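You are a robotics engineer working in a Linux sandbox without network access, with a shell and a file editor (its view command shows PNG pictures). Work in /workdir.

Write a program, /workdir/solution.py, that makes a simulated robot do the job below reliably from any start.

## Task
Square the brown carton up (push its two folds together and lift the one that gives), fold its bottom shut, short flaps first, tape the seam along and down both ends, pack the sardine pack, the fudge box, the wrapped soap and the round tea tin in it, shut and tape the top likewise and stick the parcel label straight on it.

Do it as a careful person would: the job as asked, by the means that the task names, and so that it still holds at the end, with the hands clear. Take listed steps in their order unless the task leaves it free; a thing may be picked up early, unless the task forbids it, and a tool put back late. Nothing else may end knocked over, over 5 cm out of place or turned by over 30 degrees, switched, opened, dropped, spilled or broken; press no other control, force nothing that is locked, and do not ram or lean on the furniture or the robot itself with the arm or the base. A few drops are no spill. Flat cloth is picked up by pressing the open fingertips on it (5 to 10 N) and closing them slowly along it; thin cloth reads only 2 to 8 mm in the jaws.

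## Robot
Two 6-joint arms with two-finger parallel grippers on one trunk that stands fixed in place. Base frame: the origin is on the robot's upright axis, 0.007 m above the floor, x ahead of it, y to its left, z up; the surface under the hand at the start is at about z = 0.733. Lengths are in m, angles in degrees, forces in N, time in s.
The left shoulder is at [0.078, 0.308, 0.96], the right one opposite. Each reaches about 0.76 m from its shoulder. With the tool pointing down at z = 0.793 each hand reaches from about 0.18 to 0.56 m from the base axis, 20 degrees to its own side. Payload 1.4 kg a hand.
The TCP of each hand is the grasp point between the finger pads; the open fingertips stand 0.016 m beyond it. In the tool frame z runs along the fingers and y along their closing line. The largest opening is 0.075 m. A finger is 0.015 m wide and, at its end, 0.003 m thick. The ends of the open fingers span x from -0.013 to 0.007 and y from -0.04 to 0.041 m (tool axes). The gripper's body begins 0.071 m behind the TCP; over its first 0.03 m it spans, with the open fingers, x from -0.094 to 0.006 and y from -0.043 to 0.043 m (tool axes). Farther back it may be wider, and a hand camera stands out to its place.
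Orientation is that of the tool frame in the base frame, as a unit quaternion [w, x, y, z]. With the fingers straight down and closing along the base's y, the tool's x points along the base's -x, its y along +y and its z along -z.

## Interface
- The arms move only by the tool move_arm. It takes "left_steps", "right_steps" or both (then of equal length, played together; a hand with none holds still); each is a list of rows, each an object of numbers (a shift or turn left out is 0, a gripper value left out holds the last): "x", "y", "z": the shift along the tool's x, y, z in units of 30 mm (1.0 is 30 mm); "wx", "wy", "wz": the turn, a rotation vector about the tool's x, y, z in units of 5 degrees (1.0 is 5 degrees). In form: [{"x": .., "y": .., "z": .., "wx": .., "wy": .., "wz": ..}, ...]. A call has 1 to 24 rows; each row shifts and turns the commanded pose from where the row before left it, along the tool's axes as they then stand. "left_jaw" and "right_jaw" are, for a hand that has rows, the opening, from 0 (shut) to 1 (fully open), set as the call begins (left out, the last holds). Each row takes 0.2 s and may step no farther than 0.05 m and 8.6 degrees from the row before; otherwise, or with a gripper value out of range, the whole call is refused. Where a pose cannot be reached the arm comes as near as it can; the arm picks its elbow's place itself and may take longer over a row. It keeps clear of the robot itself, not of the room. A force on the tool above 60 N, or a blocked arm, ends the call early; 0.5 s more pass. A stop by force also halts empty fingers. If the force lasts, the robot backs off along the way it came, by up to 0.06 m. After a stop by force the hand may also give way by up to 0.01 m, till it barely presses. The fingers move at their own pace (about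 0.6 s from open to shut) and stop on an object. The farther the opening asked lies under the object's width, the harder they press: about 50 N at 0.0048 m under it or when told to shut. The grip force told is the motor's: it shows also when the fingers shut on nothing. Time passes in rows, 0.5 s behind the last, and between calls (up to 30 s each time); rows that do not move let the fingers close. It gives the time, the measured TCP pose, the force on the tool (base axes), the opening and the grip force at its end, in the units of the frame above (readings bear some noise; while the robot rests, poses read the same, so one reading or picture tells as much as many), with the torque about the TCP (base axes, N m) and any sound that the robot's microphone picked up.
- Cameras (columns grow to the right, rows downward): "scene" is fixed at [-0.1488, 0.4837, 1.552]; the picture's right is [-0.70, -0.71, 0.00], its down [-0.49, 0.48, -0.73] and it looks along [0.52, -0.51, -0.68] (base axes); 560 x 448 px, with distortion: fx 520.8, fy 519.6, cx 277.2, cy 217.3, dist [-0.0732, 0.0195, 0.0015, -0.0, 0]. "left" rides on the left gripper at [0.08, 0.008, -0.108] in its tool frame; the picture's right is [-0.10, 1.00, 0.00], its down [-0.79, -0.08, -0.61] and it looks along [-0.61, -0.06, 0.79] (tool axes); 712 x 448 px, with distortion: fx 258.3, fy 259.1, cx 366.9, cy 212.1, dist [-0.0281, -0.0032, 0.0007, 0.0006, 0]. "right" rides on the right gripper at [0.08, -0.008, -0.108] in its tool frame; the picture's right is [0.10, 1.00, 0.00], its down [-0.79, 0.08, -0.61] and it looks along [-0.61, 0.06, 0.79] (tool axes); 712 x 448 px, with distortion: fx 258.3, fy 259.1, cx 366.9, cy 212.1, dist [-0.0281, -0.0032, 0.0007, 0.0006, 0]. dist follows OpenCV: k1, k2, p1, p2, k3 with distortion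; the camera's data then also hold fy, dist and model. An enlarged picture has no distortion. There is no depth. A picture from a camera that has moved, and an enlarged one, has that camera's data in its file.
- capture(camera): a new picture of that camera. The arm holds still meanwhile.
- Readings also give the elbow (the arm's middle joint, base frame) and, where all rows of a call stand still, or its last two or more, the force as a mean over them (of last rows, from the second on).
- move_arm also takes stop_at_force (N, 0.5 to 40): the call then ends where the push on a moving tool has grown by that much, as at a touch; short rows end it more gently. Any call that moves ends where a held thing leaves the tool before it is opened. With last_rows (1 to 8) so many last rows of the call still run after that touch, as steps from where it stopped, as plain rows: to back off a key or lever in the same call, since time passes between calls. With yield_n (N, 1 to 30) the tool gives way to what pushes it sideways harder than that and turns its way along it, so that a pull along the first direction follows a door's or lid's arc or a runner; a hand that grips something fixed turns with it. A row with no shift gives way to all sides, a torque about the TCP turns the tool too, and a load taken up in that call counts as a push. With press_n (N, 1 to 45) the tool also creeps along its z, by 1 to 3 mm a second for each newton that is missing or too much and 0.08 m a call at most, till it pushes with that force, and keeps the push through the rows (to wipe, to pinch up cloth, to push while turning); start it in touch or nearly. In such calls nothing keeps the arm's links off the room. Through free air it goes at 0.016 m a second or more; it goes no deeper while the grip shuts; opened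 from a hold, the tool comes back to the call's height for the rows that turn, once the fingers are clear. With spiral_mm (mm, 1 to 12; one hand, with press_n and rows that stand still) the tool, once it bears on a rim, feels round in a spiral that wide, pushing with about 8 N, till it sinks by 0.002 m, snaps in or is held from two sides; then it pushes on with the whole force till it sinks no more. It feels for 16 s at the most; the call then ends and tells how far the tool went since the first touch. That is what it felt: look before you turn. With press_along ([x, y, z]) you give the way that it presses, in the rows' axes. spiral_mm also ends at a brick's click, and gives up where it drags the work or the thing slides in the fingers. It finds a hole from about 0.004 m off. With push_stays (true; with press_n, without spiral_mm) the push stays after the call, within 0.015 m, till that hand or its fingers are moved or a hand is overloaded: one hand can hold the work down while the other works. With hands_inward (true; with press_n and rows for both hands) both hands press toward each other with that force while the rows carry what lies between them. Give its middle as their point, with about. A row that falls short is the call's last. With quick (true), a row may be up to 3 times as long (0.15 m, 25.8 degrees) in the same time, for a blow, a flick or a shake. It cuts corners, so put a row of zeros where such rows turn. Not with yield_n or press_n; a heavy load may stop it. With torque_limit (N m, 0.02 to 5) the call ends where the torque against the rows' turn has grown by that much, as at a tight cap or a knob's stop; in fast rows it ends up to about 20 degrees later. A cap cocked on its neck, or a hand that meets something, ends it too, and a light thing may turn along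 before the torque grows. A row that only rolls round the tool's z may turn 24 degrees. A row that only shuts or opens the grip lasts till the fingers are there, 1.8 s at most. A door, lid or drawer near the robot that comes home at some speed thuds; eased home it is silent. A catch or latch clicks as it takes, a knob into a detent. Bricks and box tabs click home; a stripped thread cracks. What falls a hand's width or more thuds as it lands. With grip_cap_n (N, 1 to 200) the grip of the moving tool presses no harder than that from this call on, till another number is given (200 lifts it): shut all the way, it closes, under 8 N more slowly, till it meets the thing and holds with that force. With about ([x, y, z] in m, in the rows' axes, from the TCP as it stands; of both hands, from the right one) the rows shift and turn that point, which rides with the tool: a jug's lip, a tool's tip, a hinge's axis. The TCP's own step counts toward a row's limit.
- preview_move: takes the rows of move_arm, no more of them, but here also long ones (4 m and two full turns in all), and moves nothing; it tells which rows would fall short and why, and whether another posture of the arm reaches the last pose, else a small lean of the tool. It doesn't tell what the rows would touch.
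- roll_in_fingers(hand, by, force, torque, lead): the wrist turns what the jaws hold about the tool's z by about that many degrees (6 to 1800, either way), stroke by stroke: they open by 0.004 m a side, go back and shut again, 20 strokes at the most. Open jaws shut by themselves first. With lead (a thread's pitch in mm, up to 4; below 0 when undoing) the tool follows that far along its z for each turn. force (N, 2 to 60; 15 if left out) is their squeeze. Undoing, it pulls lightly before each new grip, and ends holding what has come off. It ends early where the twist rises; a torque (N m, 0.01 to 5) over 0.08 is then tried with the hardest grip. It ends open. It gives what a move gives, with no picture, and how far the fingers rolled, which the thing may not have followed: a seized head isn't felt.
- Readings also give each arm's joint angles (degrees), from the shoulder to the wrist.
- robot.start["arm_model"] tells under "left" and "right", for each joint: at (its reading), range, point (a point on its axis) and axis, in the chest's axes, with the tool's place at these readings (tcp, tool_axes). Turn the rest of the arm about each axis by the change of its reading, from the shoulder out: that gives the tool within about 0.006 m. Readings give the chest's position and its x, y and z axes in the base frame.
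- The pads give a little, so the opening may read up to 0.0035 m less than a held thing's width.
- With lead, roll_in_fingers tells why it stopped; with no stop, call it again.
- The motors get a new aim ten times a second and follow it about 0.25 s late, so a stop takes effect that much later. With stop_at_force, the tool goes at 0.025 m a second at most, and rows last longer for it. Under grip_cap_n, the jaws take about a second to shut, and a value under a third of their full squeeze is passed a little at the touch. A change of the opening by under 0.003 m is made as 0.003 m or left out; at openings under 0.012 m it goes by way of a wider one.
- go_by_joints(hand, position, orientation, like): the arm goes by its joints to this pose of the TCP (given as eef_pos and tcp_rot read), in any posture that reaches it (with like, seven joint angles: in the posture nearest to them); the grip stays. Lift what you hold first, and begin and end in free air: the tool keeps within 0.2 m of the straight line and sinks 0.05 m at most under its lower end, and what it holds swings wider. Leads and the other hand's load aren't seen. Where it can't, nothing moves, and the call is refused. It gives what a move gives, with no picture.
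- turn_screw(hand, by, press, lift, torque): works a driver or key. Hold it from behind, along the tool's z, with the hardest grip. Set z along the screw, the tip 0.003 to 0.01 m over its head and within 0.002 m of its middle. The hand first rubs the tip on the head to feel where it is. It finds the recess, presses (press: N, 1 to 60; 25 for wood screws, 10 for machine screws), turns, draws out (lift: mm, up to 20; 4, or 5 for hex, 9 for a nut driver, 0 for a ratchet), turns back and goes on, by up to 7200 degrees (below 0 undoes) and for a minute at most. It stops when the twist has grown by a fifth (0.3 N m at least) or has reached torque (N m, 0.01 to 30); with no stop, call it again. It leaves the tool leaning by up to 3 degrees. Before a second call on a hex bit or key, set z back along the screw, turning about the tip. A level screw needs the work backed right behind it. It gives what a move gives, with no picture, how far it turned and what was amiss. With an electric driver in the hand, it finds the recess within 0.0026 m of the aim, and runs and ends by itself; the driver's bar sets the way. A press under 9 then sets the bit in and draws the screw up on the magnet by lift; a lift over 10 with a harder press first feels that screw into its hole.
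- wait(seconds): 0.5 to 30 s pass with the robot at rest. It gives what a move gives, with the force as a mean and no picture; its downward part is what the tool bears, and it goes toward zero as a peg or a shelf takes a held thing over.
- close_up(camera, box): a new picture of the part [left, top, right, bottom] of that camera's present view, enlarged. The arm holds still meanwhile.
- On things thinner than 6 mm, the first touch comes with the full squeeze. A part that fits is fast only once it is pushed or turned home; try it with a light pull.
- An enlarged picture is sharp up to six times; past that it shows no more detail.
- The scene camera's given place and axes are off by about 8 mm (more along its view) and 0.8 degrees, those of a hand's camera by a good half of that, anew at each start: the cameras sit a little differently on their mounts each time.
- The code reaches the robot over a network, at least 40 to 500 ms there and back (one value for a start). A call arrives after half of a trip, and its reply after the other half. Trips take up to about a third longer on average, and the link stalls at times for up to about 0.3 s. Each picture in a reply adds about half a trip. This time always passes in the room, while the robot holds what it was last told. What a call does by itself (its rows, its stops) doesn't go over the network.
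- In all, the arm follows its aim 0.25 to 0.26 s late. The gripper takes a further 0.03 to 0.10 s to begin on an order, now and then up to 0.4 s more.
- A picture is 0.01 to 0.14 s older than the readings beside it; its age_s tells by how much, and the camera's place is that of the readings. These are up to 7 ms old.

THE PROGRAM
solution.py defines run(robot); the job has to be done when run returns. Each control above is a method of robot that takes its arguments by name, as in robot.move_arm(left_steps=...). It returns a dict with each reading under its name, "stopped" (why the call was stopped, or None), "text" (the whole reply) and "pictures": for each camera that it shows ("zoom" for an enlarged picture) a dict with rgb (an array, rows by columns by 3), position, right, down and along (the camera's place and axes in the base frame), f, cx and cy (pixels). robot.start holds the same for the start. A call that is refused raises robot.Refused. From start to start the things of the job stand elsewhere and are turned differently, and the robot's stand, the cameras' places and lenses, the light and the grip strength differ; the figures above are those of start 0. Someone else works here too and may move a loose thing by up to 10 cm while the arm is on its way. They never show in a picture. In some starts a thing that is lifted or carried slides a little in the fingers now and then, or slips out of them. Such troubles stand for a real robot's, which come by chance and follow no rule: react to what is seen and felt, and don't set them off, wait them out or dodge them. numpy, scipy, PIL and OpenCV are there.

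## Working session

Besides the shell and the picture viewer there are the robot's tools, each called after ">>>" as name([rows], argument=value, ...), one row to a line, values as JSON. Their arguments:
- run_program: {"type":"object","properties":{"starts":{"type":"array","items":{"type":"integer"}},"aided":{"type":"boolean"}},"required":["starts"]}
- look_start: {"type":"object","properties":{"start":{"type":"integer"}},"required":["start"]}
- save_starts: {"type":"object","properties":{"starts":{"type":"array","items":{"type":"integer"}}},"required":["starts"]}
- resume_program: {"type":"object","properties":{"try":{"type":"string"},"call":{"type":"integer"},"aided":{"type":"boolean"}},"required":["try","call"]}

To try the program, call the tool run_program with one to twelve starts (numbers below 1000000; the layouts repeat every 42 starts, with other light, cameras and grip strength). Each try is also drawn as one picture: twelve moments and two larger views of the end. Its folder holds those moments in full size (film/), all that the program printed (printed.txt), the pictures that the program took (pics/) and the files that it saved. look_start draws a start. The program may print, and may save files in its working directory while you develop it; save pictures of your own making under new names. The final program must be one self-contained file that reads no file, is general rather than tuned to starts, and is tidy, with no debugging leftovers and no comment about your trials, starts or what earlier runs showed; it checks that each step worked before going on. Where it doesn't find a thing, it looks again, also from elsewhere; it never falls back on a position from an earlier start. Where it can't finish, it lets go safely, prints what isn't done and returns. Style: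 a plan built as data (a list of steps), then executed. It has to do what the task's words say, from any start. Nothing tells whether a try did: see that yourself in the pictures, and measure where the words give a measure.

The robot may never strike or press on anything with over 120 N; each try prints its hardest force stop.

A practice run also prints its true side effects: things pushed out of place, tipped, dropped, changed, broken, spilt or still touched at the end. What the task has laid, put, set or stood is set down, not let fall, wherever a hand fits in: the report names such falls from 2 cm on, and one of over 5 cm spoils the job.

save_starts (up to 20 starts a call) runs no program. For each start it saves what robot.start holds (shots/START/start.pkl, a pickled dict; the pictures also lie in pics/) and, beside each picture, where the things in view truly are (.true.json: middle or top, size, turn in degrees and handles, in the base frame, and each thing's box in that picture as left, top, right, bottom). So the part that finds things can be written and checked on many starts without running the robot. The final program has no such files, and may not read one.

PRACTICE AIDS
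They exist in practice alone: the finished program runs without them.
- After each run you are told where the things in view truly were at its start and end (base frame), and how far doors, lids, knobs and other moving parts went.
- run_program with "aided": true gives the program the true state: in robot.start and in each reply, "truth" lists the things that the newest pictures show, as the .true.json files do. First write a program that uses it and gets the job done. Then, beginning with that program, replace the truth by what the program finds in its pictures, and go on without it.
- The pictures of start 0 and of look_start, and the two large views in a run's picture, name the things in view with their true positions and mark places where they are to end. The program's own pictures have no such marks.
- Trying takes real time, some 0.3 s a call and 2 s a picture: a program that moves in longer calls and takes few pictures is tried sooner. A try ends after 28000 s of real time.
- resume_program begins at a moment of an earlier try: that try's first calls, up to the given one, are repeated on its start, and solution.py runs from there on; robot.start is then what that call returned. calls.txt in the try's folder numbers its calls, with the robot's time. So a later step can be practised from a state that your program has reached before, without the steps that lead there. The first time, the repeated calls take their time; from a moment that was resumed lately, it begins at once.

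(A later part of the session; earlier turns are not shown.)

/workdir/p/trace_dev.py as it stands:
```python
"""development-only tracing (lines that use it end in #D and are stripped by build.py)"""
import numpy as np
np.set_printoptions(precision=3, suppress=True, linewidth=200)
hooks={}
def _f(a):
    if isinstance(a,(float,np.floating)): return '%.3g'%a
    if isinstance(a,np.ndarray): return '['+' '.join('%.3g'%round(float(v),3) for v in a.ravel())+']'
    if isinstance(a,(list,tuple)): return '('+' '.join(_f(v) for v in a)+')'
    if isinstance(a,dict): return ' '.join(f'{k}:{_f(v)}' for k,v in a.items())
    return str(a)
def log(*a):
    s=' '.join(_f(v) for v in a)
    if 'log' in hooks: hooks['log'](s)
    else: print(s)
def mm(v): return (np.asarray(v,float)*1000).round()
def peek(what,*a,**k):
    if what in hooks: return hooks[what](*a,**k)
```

```bash
cd /workdir && ls && wc -l p/*.py && cat p/geometry.py p/arms.py
```

```text
L.sh
ck
dry.py
ov.py
p
pics
runs
shots
solution.py
src
start0
t
tile.py
top.py
v
  120 p/arms.py
   96 p/former.py
  118 p/geometry.py
   90 p/handler.py
   67 p/harness.py
  109 p/models.py
  179 p/planner.py
  186 p/rig.py
  250 p/sight.py
  134 p/survey.py
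   17 p/trace_dev.py
 1366 total
import itertools
import math
from collections import namedtuple

import cv2
import numpy as np
from scipy.optimize import least_squares
from scipy.spatial.transform import Rotation

from trace_dev import log, mm, peek  #D

# ---------------------------------------------------------------- geometry

X, Y, Z = np.eye(3)


def unit(v):
    v = np.asarray(v, float)
    return v / (np.linalg.norm(v, axis=-1, keepdims=True) + 1e-12)


def expm(v):
    """Rotation matrices for rotation vectors."""
    v = np.asarray(v, float)
    angle = np.sqrt((v * v).sum(-1))[..., None, None] + 1e-12
    K = np.zeros(v.shape + (3,))
    K[..., (2, 0, 1), (1, 2, 0)], K[..., (1, 2, 0), (2, 0, 1)] = v, -v
    K /= angle
    return np.eye(3) + np.sin(angle) * K + (1 - np.cos(angle)) * (K @ K)


def logm(R):
    return Rotation.from_matrix(R).as_rotvec()


def rot(axis, degrees):
    return expm(np.multiply.outer(np.radians(degrees), unit(axis)))


def pose(p=(0, 0, 0), R=np.eye(3)):
    T = np.zeros(np.broadcast_shapes(np.shape(p)[:-1], np.shape(R)[:-2]) + (4, 4))
    T[..., :3, 3], T[..., :3, :3], T[..., 3, 3] = p, R, 1
    return T


def turn(axis, degrees):
    return pose(R=rot(axis, degrees))


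def inv(T):
    R = np.swapaxes(T[..., :3, :3], -1, -2)
    return pose(-(R @ T[..., :3, 3:])[..., 0], R)


def apply(T, points):
    """Many points through one pose, or one point through many poses."""
    return np.asarray(points, float) @ np.swapaxes(T[..., :3, :3], -1, -2) + T[..., :3, 3]


def axes(z, x=None, y=None):
    """Rotation with this z axis, and its x (or y) axis as near as can be to the given one."""
    z = unit(z)
    x = np.cross(y, z) if x is None else np.asarray(x, float)
    x = unit(x - z * (x * z).sum(-1, keepdims=True))
    return np.stack([x, np.cross(z, x), z + 0 * x], -1)


def nudge(v):
    """Pose for a shift and a rotation vector."""
    return pose(v[..., :3], expm(v[..., 3:]))


def offset(A, B):
    """The shift and the rotation vector, in A's axes, that take A to B."""
    D = inv(A) @ B
    return np.concatenate([D[..., :3, 3], logm(D[..., :3, :3])], -1)


def blend(A, B, share):
    return A @ nudge(np.multiply.outer(share, offset(A, B)))


def gap(A, B):
    """Distance (m) and angle (degrees) between poses."""
    v = offset(A, B)
    return np.linalg.norm(v[..., :3], axis=-1), np.degrees(np.linalg.norm(v[..., 3:], axis=-1))


def heading(v):
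    return math.degrees(math.atan2(v[1], v[0]))


def wrap(degrees, period=360):
    return (degrees + period / 2) % period - period / 2


def grid(*ranges):
    return np.array(list(itertools.product(*ranges)), float)


# A box, or with more than four sides a cylinder round its z axis.
Solid = namedtuple("Solid", "pose half colour sides", defaults=(None, 4))


def moved(T, solids):
    return [solid._replace(pose=T @ solid.pose) for solid in solids]


def corners(solids):
    return np.concatenate([apply(s.pose, grid((-1, 1), (-1, 1), (-1, 1)) * s.half) for s in solids])


def distance(points, solid):
    """How far points lie outside the solid's box (below 0: inside)."""
    d = np.abs((points - solid.pose[:3, 3]) @ solid.pose[:3, :3]) - solid.half
    outside = np.maximum(d, 0)
    deepest = np.maximum(np.maximum(d[..., 0], d[..., 1]), d[..., 2])
    return np.sqrt(np.einsum("...k,...k", outside, outside)) + np.minimum(deepest, 0)
from geometry import *

# ---------------------------------------------------------------- the robot's build

SIDES = ("left", "right")
SIGN = {"left": 1.0, "right": -1.0}
OTHER = {"left": "right", "right": "left"}

# Joint vectors are in radians: base yaw, three pitches, wrist yaw, roll; all right-handed,
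# and zero with the upper arm upright and the rest pointing ahead.
UPPER, FORE, FORE_UP, WRIST, HAND, HAND_SIDE = 0.264, 0.245, 0.06, 0.074, 0.1663, 0.044
LINKS = pose([[0, 0, 0], [0.02, 0, 0], [0, 0, UPPER], [FORE, 0, FORE_UP], [WRIST, 0, 0], [0, 0, 0]])
JOINT_AXES = (2, 1, 1, 1, 2, 0)
TOOL = pose([HAND, 0, -HAND_SIDE], np.column_stack([-Z, Y, X]))
SHOULDER = {side: np.array([0.06, 0.3 * SIGN[side], 0.96]) for side in SIDES}
LOW = {"left": np.radians([-173, -88, -88, -88, -88, -118]), "right": np.radians([-148, -88, -88, -88, -88, -118])}
HIGH = {"left": np.radians([148, 118, 85, 88, 88, 118]), "right": np.radians([173, 118, 85, 88, 88, 118])}
STIFFNESS = np.array([80.0, 80, 80, 10, 10, 10])
FRICTION = np.radians([0.35, 1.2, 1.1, 1.7, 1.9, 1.6])
MOUNT = {side: pose([0.08, 0.008 * s, -0.108], axes([-0.61, -0.06 * s, 0.79], [-0.1 * s, 1, 0])) for side, s in SIGN.items()}
TRUE_AT = np.radians([0, 10, 16, 64, 0, 0])
TIP = np.array([-0.003, 0.0, 0.016])
ARM_BALLS = {1: np.array([(0, 0, 0.13, 0.042), (0, 0, 0.2, 0.042)]),
             2: np.array([(0, 0, 0, 0.055), (0.06, 0, 0.06, 0.045), (0.12, 0, 0.06, 0.038), (0.18, 0, 0.06, 0.038)]),
             3: np.array([(0, 0, 0, 0.045), (0.03, 0, 0.05, 0.035), (0.074, 0, 0.06, 0.037)])}
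TRUNK = [Solid(pose([0, 0, 0.5]), (0.16, 0.42, 0.355)), Solid(pose([-0.05, 0, 1.2]), (0.05, 0.1, 0.4))]


def hand_parts(opening):
    """Balls (x, y, z, radius) in the tool frame that cover the two fingers, the body, the motor and the camera."""
    finger = []
    for s in (0.0, 0.2, 0.45, 0.7, 0.95):
        r = 0.0015 + 0.011 * s
        finger += [(x, opening / 2 + r, 0.0145 - 0.078 * s, r) for x in np.linspace(0.005 - r, r - 0.010 - 0.078 * s, 2 + (s > 0.5))]
    return [np.array(finger), np.array(finger) * [1, -1, 1, 1],
            grid((-0.008, -0.044, -0.080), (-0.029, 0.029), [-0.085], [0.016]),
            grid([-0.044], [0], (-0.12, -0.15, -0.175), [0.032]),
            np.array([(0.01, 0, -0.124, 0.008), (0.045, 0, -0.122, 0.008), (0.088, 0, -0.118, 0.018)])]


def carry(T, balls):
    """Centres of balls that ride on one pose or many."""
    return balls[:, :3] @ np.swapaxes(T[..., :3, :3], -1, -2) + T[..., None, :3, 3]


class Arm:
    """An arm's geometry. Its trim holds the offsets of its joints, and nudges of its camera and of its stand.

    The stand is placed so that the offsets leave the TCP where it is read in the posture TRUE_AT.
    Joint vectors, poses and trims may be single or come in arrays."""

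    def __init__(self, side, trim=np.zeros(18)):
        self.side, self.offsets, self.mount = side, trim[..., :6], MOUNT[side] @ nudge(trim[..., 6:12])
        self.stand = pose(SHOULDER[side])
        read, bare = (self.forward(q)[..., :3, 3] for q in (TRUE_AT, TRUE_AT + self.offsets))
        self.stand = pose(read) @ nudge(trim[..., 12:]) @ pose(-bare) @ self.stand

    def frames(self, q):
        """Frames of the six links and of the tool."""
        q = np.asarray(q)
        T, frames, cos, sin = self.stand, [], np.cos(q), np.sin(q)
        for n, k in enumerate(JOINT_AXES):
            M = LINKS[n] + np.zeros(q.shape[:-1] + (1, 1))
            i, j = (k + 1) % 3, (k + 2) % 3
            M[..., i, i], M[..., j, j], M[..., j, i], M[..., i, j] = cos[..., n], cos[..., n], sin[..., n], -sin[..., n]
            T = T @ M
            frames.append(T)
        return frames + [T @ TOOL]

    def forward(self, q):
        return self.frames(q)[-1]

    def jacobian(self, q, point):
        """How a point of the tool shifts with each joint."""
        frames = self.frames(q)
        w = np.stack([F[..., :3, k] for F, k in zip(frames, JOINT_AXES)], -1)
        return np.cross(w, apply(frames[-1], point)[..., None] - np.stack([F[..., :3, 3] for F in frames[:6]], -1), axis=-2)

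    def inverse(self, T):
        """Joints for tool poses, and their least margin to a limit in degrees (below 0: out of reach)."""
        T = inv(self.stand) @ T
        x, y, z = (np.moveaxis(T[..., :3, k], -1, 0) for k in range(3))
        w = np.moveaxis(apply(T, [-HAND_SIDE, 0, -HAND]), -1, 0)
        q1 = np.arctan2(w[1], w[0])
        c, s = np.cos(q1), np.sin(q1)
        pitch = np.arctan2(-z[2], c * z[0] + s * z[1])
        q5 = np.arcsin(np.clip(c * z[1] - s * z[0], -1, 1))
        r = np.hypot(w[0], w[1]) - 0.02 - WRIST * np.cos(pitch)
        h = w[2] + WRIST * np.sin(pitch)
        fore, d = math.hypot(FORE, FORE_UP), np.hypot(r, h)
        bend = np.arccos(np.clip((d * d - UPPER ** 2 - fore ** 2) / (2 * UPPER * fore), -1, 1))
        q2 = np.arctan2(r, h) - np.arctan2(fore * np.sin(bend), UPPER + fore * np.cos(bend))
        q3 = bend - math.pi / 2 + math.atan2(FORE_UP, FORE)
        q4 = wrap(pitch - q2 - q3, 2 * math.pi)
        up = np.array([c * np.sin(pitch), s * np.sin(pitch), np.cos(pitch)])
        q = np.stack([q1, q2, q3, q4, q5, np.arctan2((up * y).sum(0), -(up * x).sum(0))], -1)
        low, high = self.limits()
        return q, np.minimum(np.degrees(np.minimum(q - low, high - q).min(-1)), 500 * (UPPER + fore - d))

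    def limits(self):
        return LOW[self.side] + np.maximum(self.offsets, 0), HIGH[self.side] + np.minimum(self.offsets, 0)

    def balls(self, q, hand):
        """Centres and radii of the balls that cover the arm, after those of its hand."""
        frames = self.frames(q)
        groups = [(frames[6], hand)] + [(frames[k], balls) for k, balls in ARM_BALLS.items()]
        return np.concatenate([carry(*group) for group in groups], -2), np.concatenate([balls[:, 3] for _, balls in groups])

    def lumps(self, q, opening, own_camera):
        """Convex groups of balls that hide things from a camera."""
        frames = self.frames(q)
        parts = hand_parts(opening)
        parts[:3] = [part * [1, 1, 1, 0] + np.c_[0 * r, 0.3 * r * np.sign(part[:, 1]), 0 * r, 1.3 * r] for part in parts[:3] for r in [part[:, 3]]]
        groups = [(frames[6], part) for part in parts[:4 if own_camera else 5]]
        groups += [(frames[0], np.array([(0, 0, -0.1, 0.05), (0.01, 0, 0, 0.055)])), (frames[2], ARM_BALLS[2]),
                   (frames[1], np.array([(0, 0, 0, 0.045), (0, 0, UPPER, 0.045)])), (frames[3], ARM_BALLS[3])]
        return [(carry(*group), group[1][:, 3] + (0.003 if own_camera else 0.01)) for group in groups]


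AS_READ = {side: Arm(side) for side in SIDES}
```

```bash
cd /workdir && cat p/rig.py p/planner.py
```

```text
from models import *

# ---------------------------------------------------------------- driving the robot

CAMERAS = SIDES + ("scene",)
OPEN = 0.075

# The whole trim holds that of each arm, and then the scene camera's nudge.
ARM_SPREAD = np.repeat([0.009, 0.04, 0.0045, 0.007, 0.0025, 0.007], 3)
TRIM_SPREAD = np.r_[ARM_SPREAD, ARM_SPREAD, 0.008, 0.008, 0.014, [0.014] * 3]
TRIM_OF = {"left": slice(0, 18), "right": slice(18, 36), "scene": slice(36, 42)}

# What a hand carries: balls that cover it, its weight and where that acts, and the point that it works with.
Load = namedtuple("Load", "balls weight middle point", defaults=(np.zeros((0, 4)), 0.0, TIP, TIP))
Shot = namedtuple("Shot", "camera picture joints openings")


class Failed(Exception):
    """Something did not go as it should; the step may be tried again."""


def trimmed_eye(shot, trim):
    own = trim[..., TRIM_OF[shot.camera]]
    if shot.camera == "scene":
        return pose(shot.picture["position"], axes(shot.picture["along"], shot.picture["right"])) @ nudge(own)
    arm = Arm(shot.camera, own)
    return arm.forward(shot.joints[shot.camera] + arm.offsets) @ arm.mount


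def trim_effect(shot, trim):
    """How each value of the trim nudges the shot's camera."""
    return offset(trimmed_eye(shot, trim), trimmed_eye(shot, trim + 1e-4 * np.eye(len(trim)))).T / 1e-4


class Rig:
    """The robot with true poses in and out: it makes up for joint offsets, friction and softness."""

    def __init__(self, robot):
        self.robot, self.reply, self.sounds = robot, robot.start, ""
        self.scene = robot.start["pictures"]["scene"]
        self.set_trim(0 * TRIM_SPREAD, np.diag(TRIM_SPREAD ** 2))
        self.greys = {camera: [] for camera in CAMERAS}
        self.load = {side: Load() for side in SIDES}
        self.restart()

    def set_trim(self, trim, doubt):
        self.trim, self.trim_doubt = trim, doubt
        self.arms = {side: Arm(side, trim[TRIM_OF[side]]) for side in SIDES}

    def restart(self):
        """Take the measured poses as the commanded ones."""
        self.sent = {side: self.reading(side) for side in SIDES}
        self.aim = {side: self.joints(side) for side in SIDES}
        self.drag, self.bias = ({side: np.zeros(6) for side in SIDES} for _ in range(2))
        self.push = {side: np.zeros(3) for side in SIDES}

    def call(self, control, **arguments):
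        try:
            reply = getattr(self.robot, control)(**arguments)
        except self.robot.Refused as refusal:
            raise Failed(f"{control} was refused: {refusal}") from refusal
        peek("call", self, control, reply)  #D
        if "left_eef_pos" in reply:
            self.reply = reply
        self.sounds += " ".join(line for line in reply["text"].split("\n") if "heard" in line)
        return reply

    def reading(self, side):
        return pose(self.reply[side + "_eef_pos"], Rotation.from_quat(np.roll(self.reply[side + "_tcp_rot"], -1)).as_matrix())

    def joints(self, side):
        return AS_READ[side].inverse(self.reading(side))[0] + self.arms[side].offsets

    def hand(self, side):
        return self.arms[side].forward(self.joints(side))

    def point(self, side):
        """Where the fingertips, or the working point of what they hold, are."""
        return apply(self.hand(side), self.load[side].point)

    def lag(self, side):
        """From the working point to where it should be."""
        return apply(self.arms[side].forward(self.aim[side]), self.load[side].point) - self.point(side)

    def opening(self, side):
        return self.reply[side + "_grip_width"]

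    def give(self, side, q, force):
        """How far the joints yield under the hand's load and this push."""
        load = self.load[side]
        torque = np.einsum("...ij,...i", self.arms[side].jacobian(q, load.point), force) + load.weight * self.arms[side].jacobian(q, load.middle)[..., 2, :]
        return torque / STIFFNESS

    def effort(self, side):
        """The force that the working point exerts, as the joints' yielding shows it."""
        q = self.joints(side)
        strain = AS_READ[side].inverse(self.sent[side])[0] + self.arms[side].offsets - q - self.give(side, q, np.zeros(3))
        return np.linalg.lstsq(self.arms[side].jacobian(q, self.load[side].point).T / (STIFFNESS * FRICTION)[:, None], strain / FRICTION, rcond=None)[0]

    def play(self, paths, push=None, jaws=None, **options):
        """Take the arms through joint vectors, one a row, while their pushes change to the given ones."""
        commands = {}
        for side, path in paths.items():
            leads = []
            for step in np.diff([self.aim[side], *path], axis=0):
                self.drag[side] = self.drag[side] + (FRICTION * np.sign(step) - self.drag[side]) * (1 - np.exp(-np.abs(step) / FRICTION / 1.5))
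                leads.append(self.drag[side] + self.bias[side] - self.arms[side].offsets)
            forces = np.linspace(self.push[side], (push or {}).get(side, np.zeros(3)), len(path) + 1)[1:]
            least = np.maximum(LOW[side], np.radians([-180, -90, -74, -90, -86, -120]))
            wanted = np.clip(path + np.array(leads) + self.give(side, path, forces), least + 0.02, HIGH[side] - [0.02, 0.02, 0.02, 0.02, 0.05, 0.02])
            commands[side] = np.vstack([AS_READ[side].inverse(self.sent[side])[0], wanted])
            self.aim[side], self.push[side] = path[-1], forces[-1]
        steps = [gap(P[:-1], P[1:]) for side, Q in commands.items() for P in [AS_READ[side].forward(Q)]]
        parts = np.max([np.maximum(far / 0.046, turned / 8) for far, turned in steps], 0).astype(int) + 1
        poses = {side: AS_READ[side].forward(np.concatenate([np.linspace(a, b, n + 1)[1:] for a, b, n in zip(Q, Q[1:], parts)]))
                 for side, Q in commands.items()}
        options.update({side + "_jaw": float(np.clip(width / OPEN, 0, 1)) for side, width in (jaws or {}).items()})
        for first in range(0, parts.sum(), 24):
            for side, P in poses.items():
                P = np.array([self.sent[side], *P[first:first + 24]])
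                rows = offset(P[:-1], P[1:]) / np.repeat([0.03, math.radians(5)], 3)
                options[side + "_steps"] = [dict(zip(("x", "y", "z", "wx", "wy", "wz"), row)) for row in rows.tolist()]
                self.sent[side] = P[-1]
            reply = self.call("move_arm", **options)
            if reply["stopped"] or "out of reach" in reply["text"]:
                self.restart()
                raise Failed(reply["stopped"] or "a pose was out of reach")

    def move(self, goals, speed=0.12, rest=0, **options):
        """Move hands in straight lines to a pose each, or through equally many."""
        ways = {side: np.array([self.arms[side].forward(self.aim[side]), *np.reshape(goal, (-1, 4, 4))]) for side, goal in goals.items()}
        steps = [gap(P[:-1], P[1:]) for P in ways.values()]
        parts = np.max([np.maximum(far, turned / 250) / (0.2 * speed) for far, turned in steps], 0).astype(int) + 1
        paths = {}
        for side, P in ways.items():
            poses = np.concatenate([blend(A, B, np.linspace(0, 1, n + 1)[1:]) for A, B, n in zip(P, P[1:], parts)] + [P[-1:]] * rest)
            paths[side], margin = self.arms[side].inverse(poses)
            if margin.min() < -8:
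                raise Failed(f"the {side} arm cannot go that way")
        self.play(paths, **options)

    def creep(self, goals, within=0.003, tries=3, most=12.0, loose=None, **options):
        """Move, then make up for what the hands lack, but not along the loose ways or beyond a force. True if they got there."""
        for _ in range(tries):
            self.move(goals, **options)
            goals, worst = {side: self.arms[side].forward(self.aim[side]) for side in goals}, 0
            for side, goal in goals.items():
                ways = np.reshape((loose or {}).get(side, []), (-1, 3))
                goal = pose(-ways.T @ ways @ self.lag(side)) @ goal
                far, turned = gap(goal @ pose(self.load[side].point), self.hand(side) @ pose(self.load[side].point))
                worst = max(worst, far, 0.0012 * turned)
                strain = np.linalg.norm(self.effort(side) - self.push[side]) / most
                self.bias[side] = (self.bias[side] + np.clip(self.arms[side].inverse(goal)[0] - self.joints(side), -0.15, 0.15)) / max(1, strain)
            if worst < within:
                return True
        return False

    def grip(self, side, width, **options):
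        """Set the jaws and give the opening that they come to."""
        self.play({side: np.array([self.aim[side]] * 3)}, self.push, {side: width}, **options)
        return self.opening(side)

    def wait(self, seconds):
        self.call("wait", seconds=seconds)

    def snapshot(self, camera, picture):
        return Shot(camera, picture, {side: self.joints(side) - self.arms[side].offsets for side in SIDES}, {side: self.opening(side) for side in SIDES})

    def shoot(self, camera, around=None):
        """A new picture; the scene camera's is enlarged to the points given."""
        if around is not None and camera == "scene":
            size = np.array(self.scene["rgb"].shape[1::-1])
            local = apply(inv(trimmed_eye(self.snapshot(camera, self.scene), self.trim)), around)
            pixels = local[:, :2] / local[:, 2:] * self.scene["f"] + [self.scene["cx"], self.scene["cy"]]
            half = size * np.clip((0.5 * np.ptp(pixels, axis=0) + 25) / size, 0.1, 0.5).max()
            middle = np.clip((pixels.min(0) + pixels.max(0)) / 2, half, size - half)
            box = np.r_[middle - half, middle + half].astype(int).tolist()
            return self.snapshot(camera, self.call("close_up", camera=camera, box=box)["pictures"]["zoom"])
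        return self.snapshot(camera, self.call("capture", camera=camera)["pictures"][camera])

    def view(self, shot):
        effect, camera = trim_effect(shot, self.trim), shot.camera
        play = np.repeat([0.0004, 0.0004] if camera == "scene" else [0.0015, 0.005], 3)
        lumps = [lump for side in SIDES for lump in self.arms[side].lumps(shot.joints[side] + self.arms[side].offsets, shot.openings[side], side == camera)]
        return View(shot.picture, trimmed_eye(shot, self.trim), np.linalg.cholesky(effect @ self.trim_doubt @ effect.T + np.diag(play ** 2)),
                    lumps, np.median(self.greys[camera], 0) if self.greys[camera] else None)
from rig import *

# ---------------------------------------------------------------- planning moves

# One moment of a move: a pose for each candidate, the jaws' opening, the solids to keep off,
# those that the fingertips may touch, balls that cover what is held, and the other arm's joints.
Stage = namedtuple("Stage", "poses opening solids touched held other", defaults=((), np.zeros((0, 4)), None))
Choice = namedtuple("Choice", "cost side poses index")


def tool_turns():
    """An even spread of tool orientations, from level to straight down."""
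    n = np.arange(160) + 0.5
    z = 0.05 - 1.05 * n / len(n)
    ways = np.c_[np.sqrt(1 - z * z) * np.cos(2.39996 * n), np.sqrt(1 - z * z) * np.sin(2.39996 * n), z]
    return (axes(ways, X)[:, None] @ rot(Z, np.arange(0, 360, 20))).reshape(-1, 3, 3)


ANY_TURN = tool_turns()


def tip_at(point, R):
    """Tool poses that put the fingertips at the point."""
    return pose(point - R @ TIP, R)


def balls_round(solids, frame):
    """Balls that roughly cover solids, in the given frame."""
    balls = []
    for solid in moved(inv(frame), solids):
        r = max(min(solid.half), 0.008)
        inside = np.maximum(np.array(solid.half) - r, 0) * (1 if solid.sides == 4 else 0.8)
        centres = grid(*[np.linspace(-h, h, int(2 * h / (r + 0.025)) + 2) if h > 0.005 else [0] for h in inside])
        balls.append(np.c_[apply(solid.pose, centres), np.full(len(centres), r)])
    return np.concatenate(balls)


def viewpoints(side, target, distances, elevations):
    """Tool poses whose camera sees the target just beyond the fingertips."""
    far, around, down, roll = grid(distances, range(0, 360, 15), elevations, range(0, 360, 20)).T
    looking = rot(Z, around) @ rot(Y, down + 90)
    return pose(target - far[:, None] * looking[:, :, 2], looking @ rot(Z, roll) @ rot(X, -18)) @ inv(MOUNT[side])


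def stacked(stages):
    return np.array(np.broadcast_arrays(*[np.reshape(stage.poses, (-1, 4, 4)) for stage in stages]))


def cheapest(choices):
    return min(choices, key=lambda choice: choice[0])


class Planner(Rig):
    """Knows where the things are, and finds postures and ways that keep off them."""

    def __init__(self, robot):
        super().__init__(robot)
        self.table, self.things = 0.74, {}

    def solids(self, *but):
        return [solid for name, thing in self.things.items() if name not in but for solid in shape(name, thing)]

    def cramp(self, side, Q, stage, room=None):
        """How much each joint vector lacks of its clearance: 0 for nothing, 1 at a touch."""
        hand = np.vstack(hand_parts(stage.opening) + [stage.held])
        centres, radii = self.arms[side].balls(Q, hand)
        behind = np.ones(len(radii))
        behind[:len(hand)] = np.r_[TIP[2] - hand[:len(hand) - len(stage.held), 2], np.full(len(stage.held), 0.009)]
        want = np.clip(0.3 * behind, 0.004, 0.022) if room is None else np.full(len(radii), room)
        firm = (behind > 0.01) | (room is not None)
        lack = ((1 - (centres[..., 2] - radii - self.table - 1.5 * (room or 0)) / want) * firm).max(-1)
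        flat = centres.reshape(-1, len(radii), 3)
        middles = flat.mean(0)
        sweep = np.linalg.norm(flat - middles, axis=2).max(0) + radii + want
        for solids, counted in ((list(stage.solids) + TRUNK, True), (stage.touched, firm)):
            for solid in solids:
                near = np.flatnonzero((distance(middles, solid) < sweep) & counted)
                if len(near):
                    lack = np.maximum(lack, (1 - (distance(centres[..., near, :], solid) - radii[near]) / want[near]).max(-1))
        big = np.flatnonzero((radii > 0.0075) | (behind < 0.005))
        own = big[big < len(hand)]
        upper = carry(self.arms[side].frames(Q)[1], np.outer([0, 0.06, 0.12, 0.18], [0, 0, 1, 0]))
        pole = SHOULDER[side] + np.outer([-0.09, -0.04, 0.02], Z)
        for others, size in ((upper, 0.045), (pole, 0.062)):
            apart = np.linalg.norm(centres[..., own, None, :] - others[..., None, :, :], axis=-1).min(-1) - radii[own] - size
            lack = np.maximum(lack, 1.5 - apart.min(-1) / 0.03)
        if stage.other is not None:
            other = OTHER[side]
            others, sizes = self.arms[other].balls(stage.other, np.vstack(hand_parts(self.opening(other)) + [self.load[other].balls]))
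            mine = centres[..., big, :]
            apart = np.sqrt(np.maximum((mine ** 2).sum(-1)[..., None] + (others ** 2).sum(-1) - 2 * mine @ others.T, 0))
            lack = np.maximum(lack, 1 - ((apart - sizes).min(-1) - radii[big]).min(-1) / 0.03)
        return np.maximum(lack, 0)

    def rate(self, side, stages, prefer=0.0, stay=0.01, slack=np.inf):
        """What each candidate costs in reach and clearance; those that cannot come within slack of the best get no cost."""
        Q, margin = self.arms[side].inverse(stacked(stages))
        margin = np.minimum(margin, 84 - np.degrees(np.abs(Q[..., 4]))).min(0)
        cost = prefer + 2 * np.maximum(0, 1 - margin / 20) ** 2 + 10 * (margin < 2) + stay * ((Q[0] - self.aim[side]) ** 2).sum(-1)
        cost = cost + 10 * (np.abs(np.diff(Q, axis=0)) > 2.2).any((0, 2))
        order, total = np.argsort(cost), np.full(len(cost), np.inf)
        for first in range(0, min(len(order), 1500), 150):
            batch = order[first:first + 150]
            if first and cost[batch[0]] > min(total.min() + slack, cost.min() + 10):
                break
            lack = np.array([self.cramp(side, q[batch], stage) for q, stage in zip(Q, stages)])
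            total[batch] = cost[batch] + 4 * lack.max(0) ** 2
            if total[batch].min() == total.min():  #D
                n = total[batch].argmin()  #D
                self.why = (side, round(total.min(), 2), "margin", round(margin[batch[n]]), "lack", lack[:, n].round(1), "q", np.degrees(Q[0, batch[n]]).round())  #D
        return total

    def choose(self, side, stages, prefer=0.0, stay=0.01):
        """The candidate that is best within reach and clear of things at all stages."""
        total = self.rate(side, stages, prefer, stay, -0.2)
        return Choice(total.min(), side, stacked(stages)[:, total.argmin()], total.argmin())

    def route(self, side, goal, stage):
        """Joint vectors, a row apart, along a smooth way to the goal that keeps off everything."""
        start, chance = self.aim[side], np.random.default_rng(int(10 * self.reply["time"]))

        def ways(bows, count):
            u = (0.5 - 0.5 * np.cos(np.linspace(0, math.pi, count)))[:, None]
            return start + u * (goal - start) + np.hstack([9 * u * (1 - u) ** 3, 16 * (u - u * u) ** 2, 9 * u ** 3 * (1 - u)]) @ bows

        ends = self.cramp(side, np.array([start, goal]), stage, 0.03)
        places = self.arms[side].forward(np.array([start, goal]))[:, :3, 3]

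        def costs(bows):
            Q = ways(bows, 26)[:, 1:-1]
            away = np.linalg.norm(self.arms[side].forward(Q)[..., None, :3, 3] - places, axis=-1)
            lack = np.maximum(self.cramp(side, Q, stage, 0.03) - (ends * np.clip(1.1 - away / 0.15, 0, 1)).max(-1), 0)
            low = np.minimum(np.maximum(self.arms[side].limits()[0] + 0.1, [-3, -1.3, -1.2, -3, -1.3, -3]), np.minimum(start, goal))
            high = np.maximum(np.minimum(self.arms[side].limits()[1] - 0.1, [3, 3, 3, 3, 1.3, 3]), np.maximum(start, goal))
            beyond = np.maximum(0, np.maximum(low - Q, Q - high)).sum((1, 2))
            length = np.linalg.norm(np.diff(Q, axis=1) * [1, 1, 1, 0.5, 0.5, 0.3], axis=2).sum(1)
            return 5 * (lack ** 2).sum(1) + 20 * beyond, length, lack.max(1)

        raised = np.array([[0, -0.3, 0, 0.3, 0, 0], [0, 0, -0.3, 0.3, 0, 0], [0, -0.3, -0.1, 0, 0, 0], [0, -0.3, 0.15, 0, 0, 0]])
        bows = np.concatenate([np.zeros((1, 3, 6))] + [raised[:, None] * np.array(shares)[:, None] * size for size in (0.4, 1, 1.8)
                                                       for shares in ((1, 0, 0), (0, 0, 1), (0.8, 0, 0.8))])
        for width in (0.3, 0.2, 0.4, 0.15, 0.3, 0.1, 0.15, 0.07, 0.05, 0.03):
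            harm, length, worst = costs(bows)
            order = np.argsort(harm + length)
            best = bows[order[0]]
            if harm[order[0]] < 0.1:
                break
            noise = chance.normal(size=(50, 3, 6)) * width * chance.uniform(0.1, 1, (50, 3, 1))
            bows = np.concatenate([bows[order[:5]], bows[order[np.arange(50) % 5]] * chance.uniform(0.8, 1.1, (50, 1, 1)) + noise])
        if harm[order[0]] > 0.3:  #D
            log("   route", side, "harm", harm[order[0]], "worst", worst[order[0]], "ends", ends, "length", length[order[0]])  #D
        if worst[order[0]] > 0.9:
            raise Failed(f"the {side} arm has no free way")
        Q = ways(best, 100)
        far, turned = gap(self.arms[side].forward(Q[:-1]), self.arms[side].forward(Q[1:]))
        rows = np.r_[0, np.cumsum(np.max([far / 0.04, turned / 7, np.abs(np.diff(Q, axis=0)).max(1) / 0.17], 0))]
        at = np.linspace(0, rows[-1], int(rows[-1]) + 2)[1:]
        return np.transpose([np.interp(np.r_[at[:-1], rows[-1] - min(0.3, 0.3 * rows[-1]), rows[-1]], rows, column) for column in Q.T])

    def go(self, side, goal, opening=None, but=()):
        """Take a hand through free air to a pose."""
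        widest = max(self.opening(side), opening or 0)
        stage = Stage(goal, widest, self.solids(*but), (), self.load[side].balls, self.joints(OTHER[side]))
        self.bias[side] = np.zeros(6)
        self.play({side: self.route(side, self.arms[side].inverse(goal)[0], stage)}, jaws=None if opening is None else {side: opening})

    def lookout(self, side, target, far=0.42, aside=0.3):
        """Take a hand out of the other's way, to where its camera sees the target."""
        poses = viewpoints(side, target, far * np.array([0.85, 1, 1.15, 1.3]), (35, 45, 55, 65, 75))
        eyes = (poses @ MOUNT[side])[:, :3, 3] - target
        prefer = (30 * (np.linalg.norm(eyes, axis=1) - far) ** 2 + 4 * (unit(eyes)[:, 2] - 0.75) ** 2
                  + 60 * np.maximum(0, aside - SIGN[side] * (poses[:, 1, 3] - target[1])) ** 2
                  + 200 * np.maximum(0, self.table + 0.24 - poses[:, 2, 3]) ** 2 + 200 * np.maximum(0, 0.15 - poses[:, 0, 3]) ** 2)
        Q, margin = self.arms[side].inverse(poses)
        poses, prefer = poses[margin > 0], prefer[margin > 0]
        parts = self.arms[side].balls(Q[margin > 0], hand_parts(0)[3])[0] - target
        prefer += np.maximum(0, 1 - np.linalg.norm(np.cross(parts, unit(self.scene["position"] - target)), axis=2) / 0.2).mean(1) * 3
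        stage = Stage(poses, OPEN, self.solids(), other=self.joints(OTHER[side]))
        self.go(side, self.choose(side, [stage], prefer, 0.03).poses[0])
```

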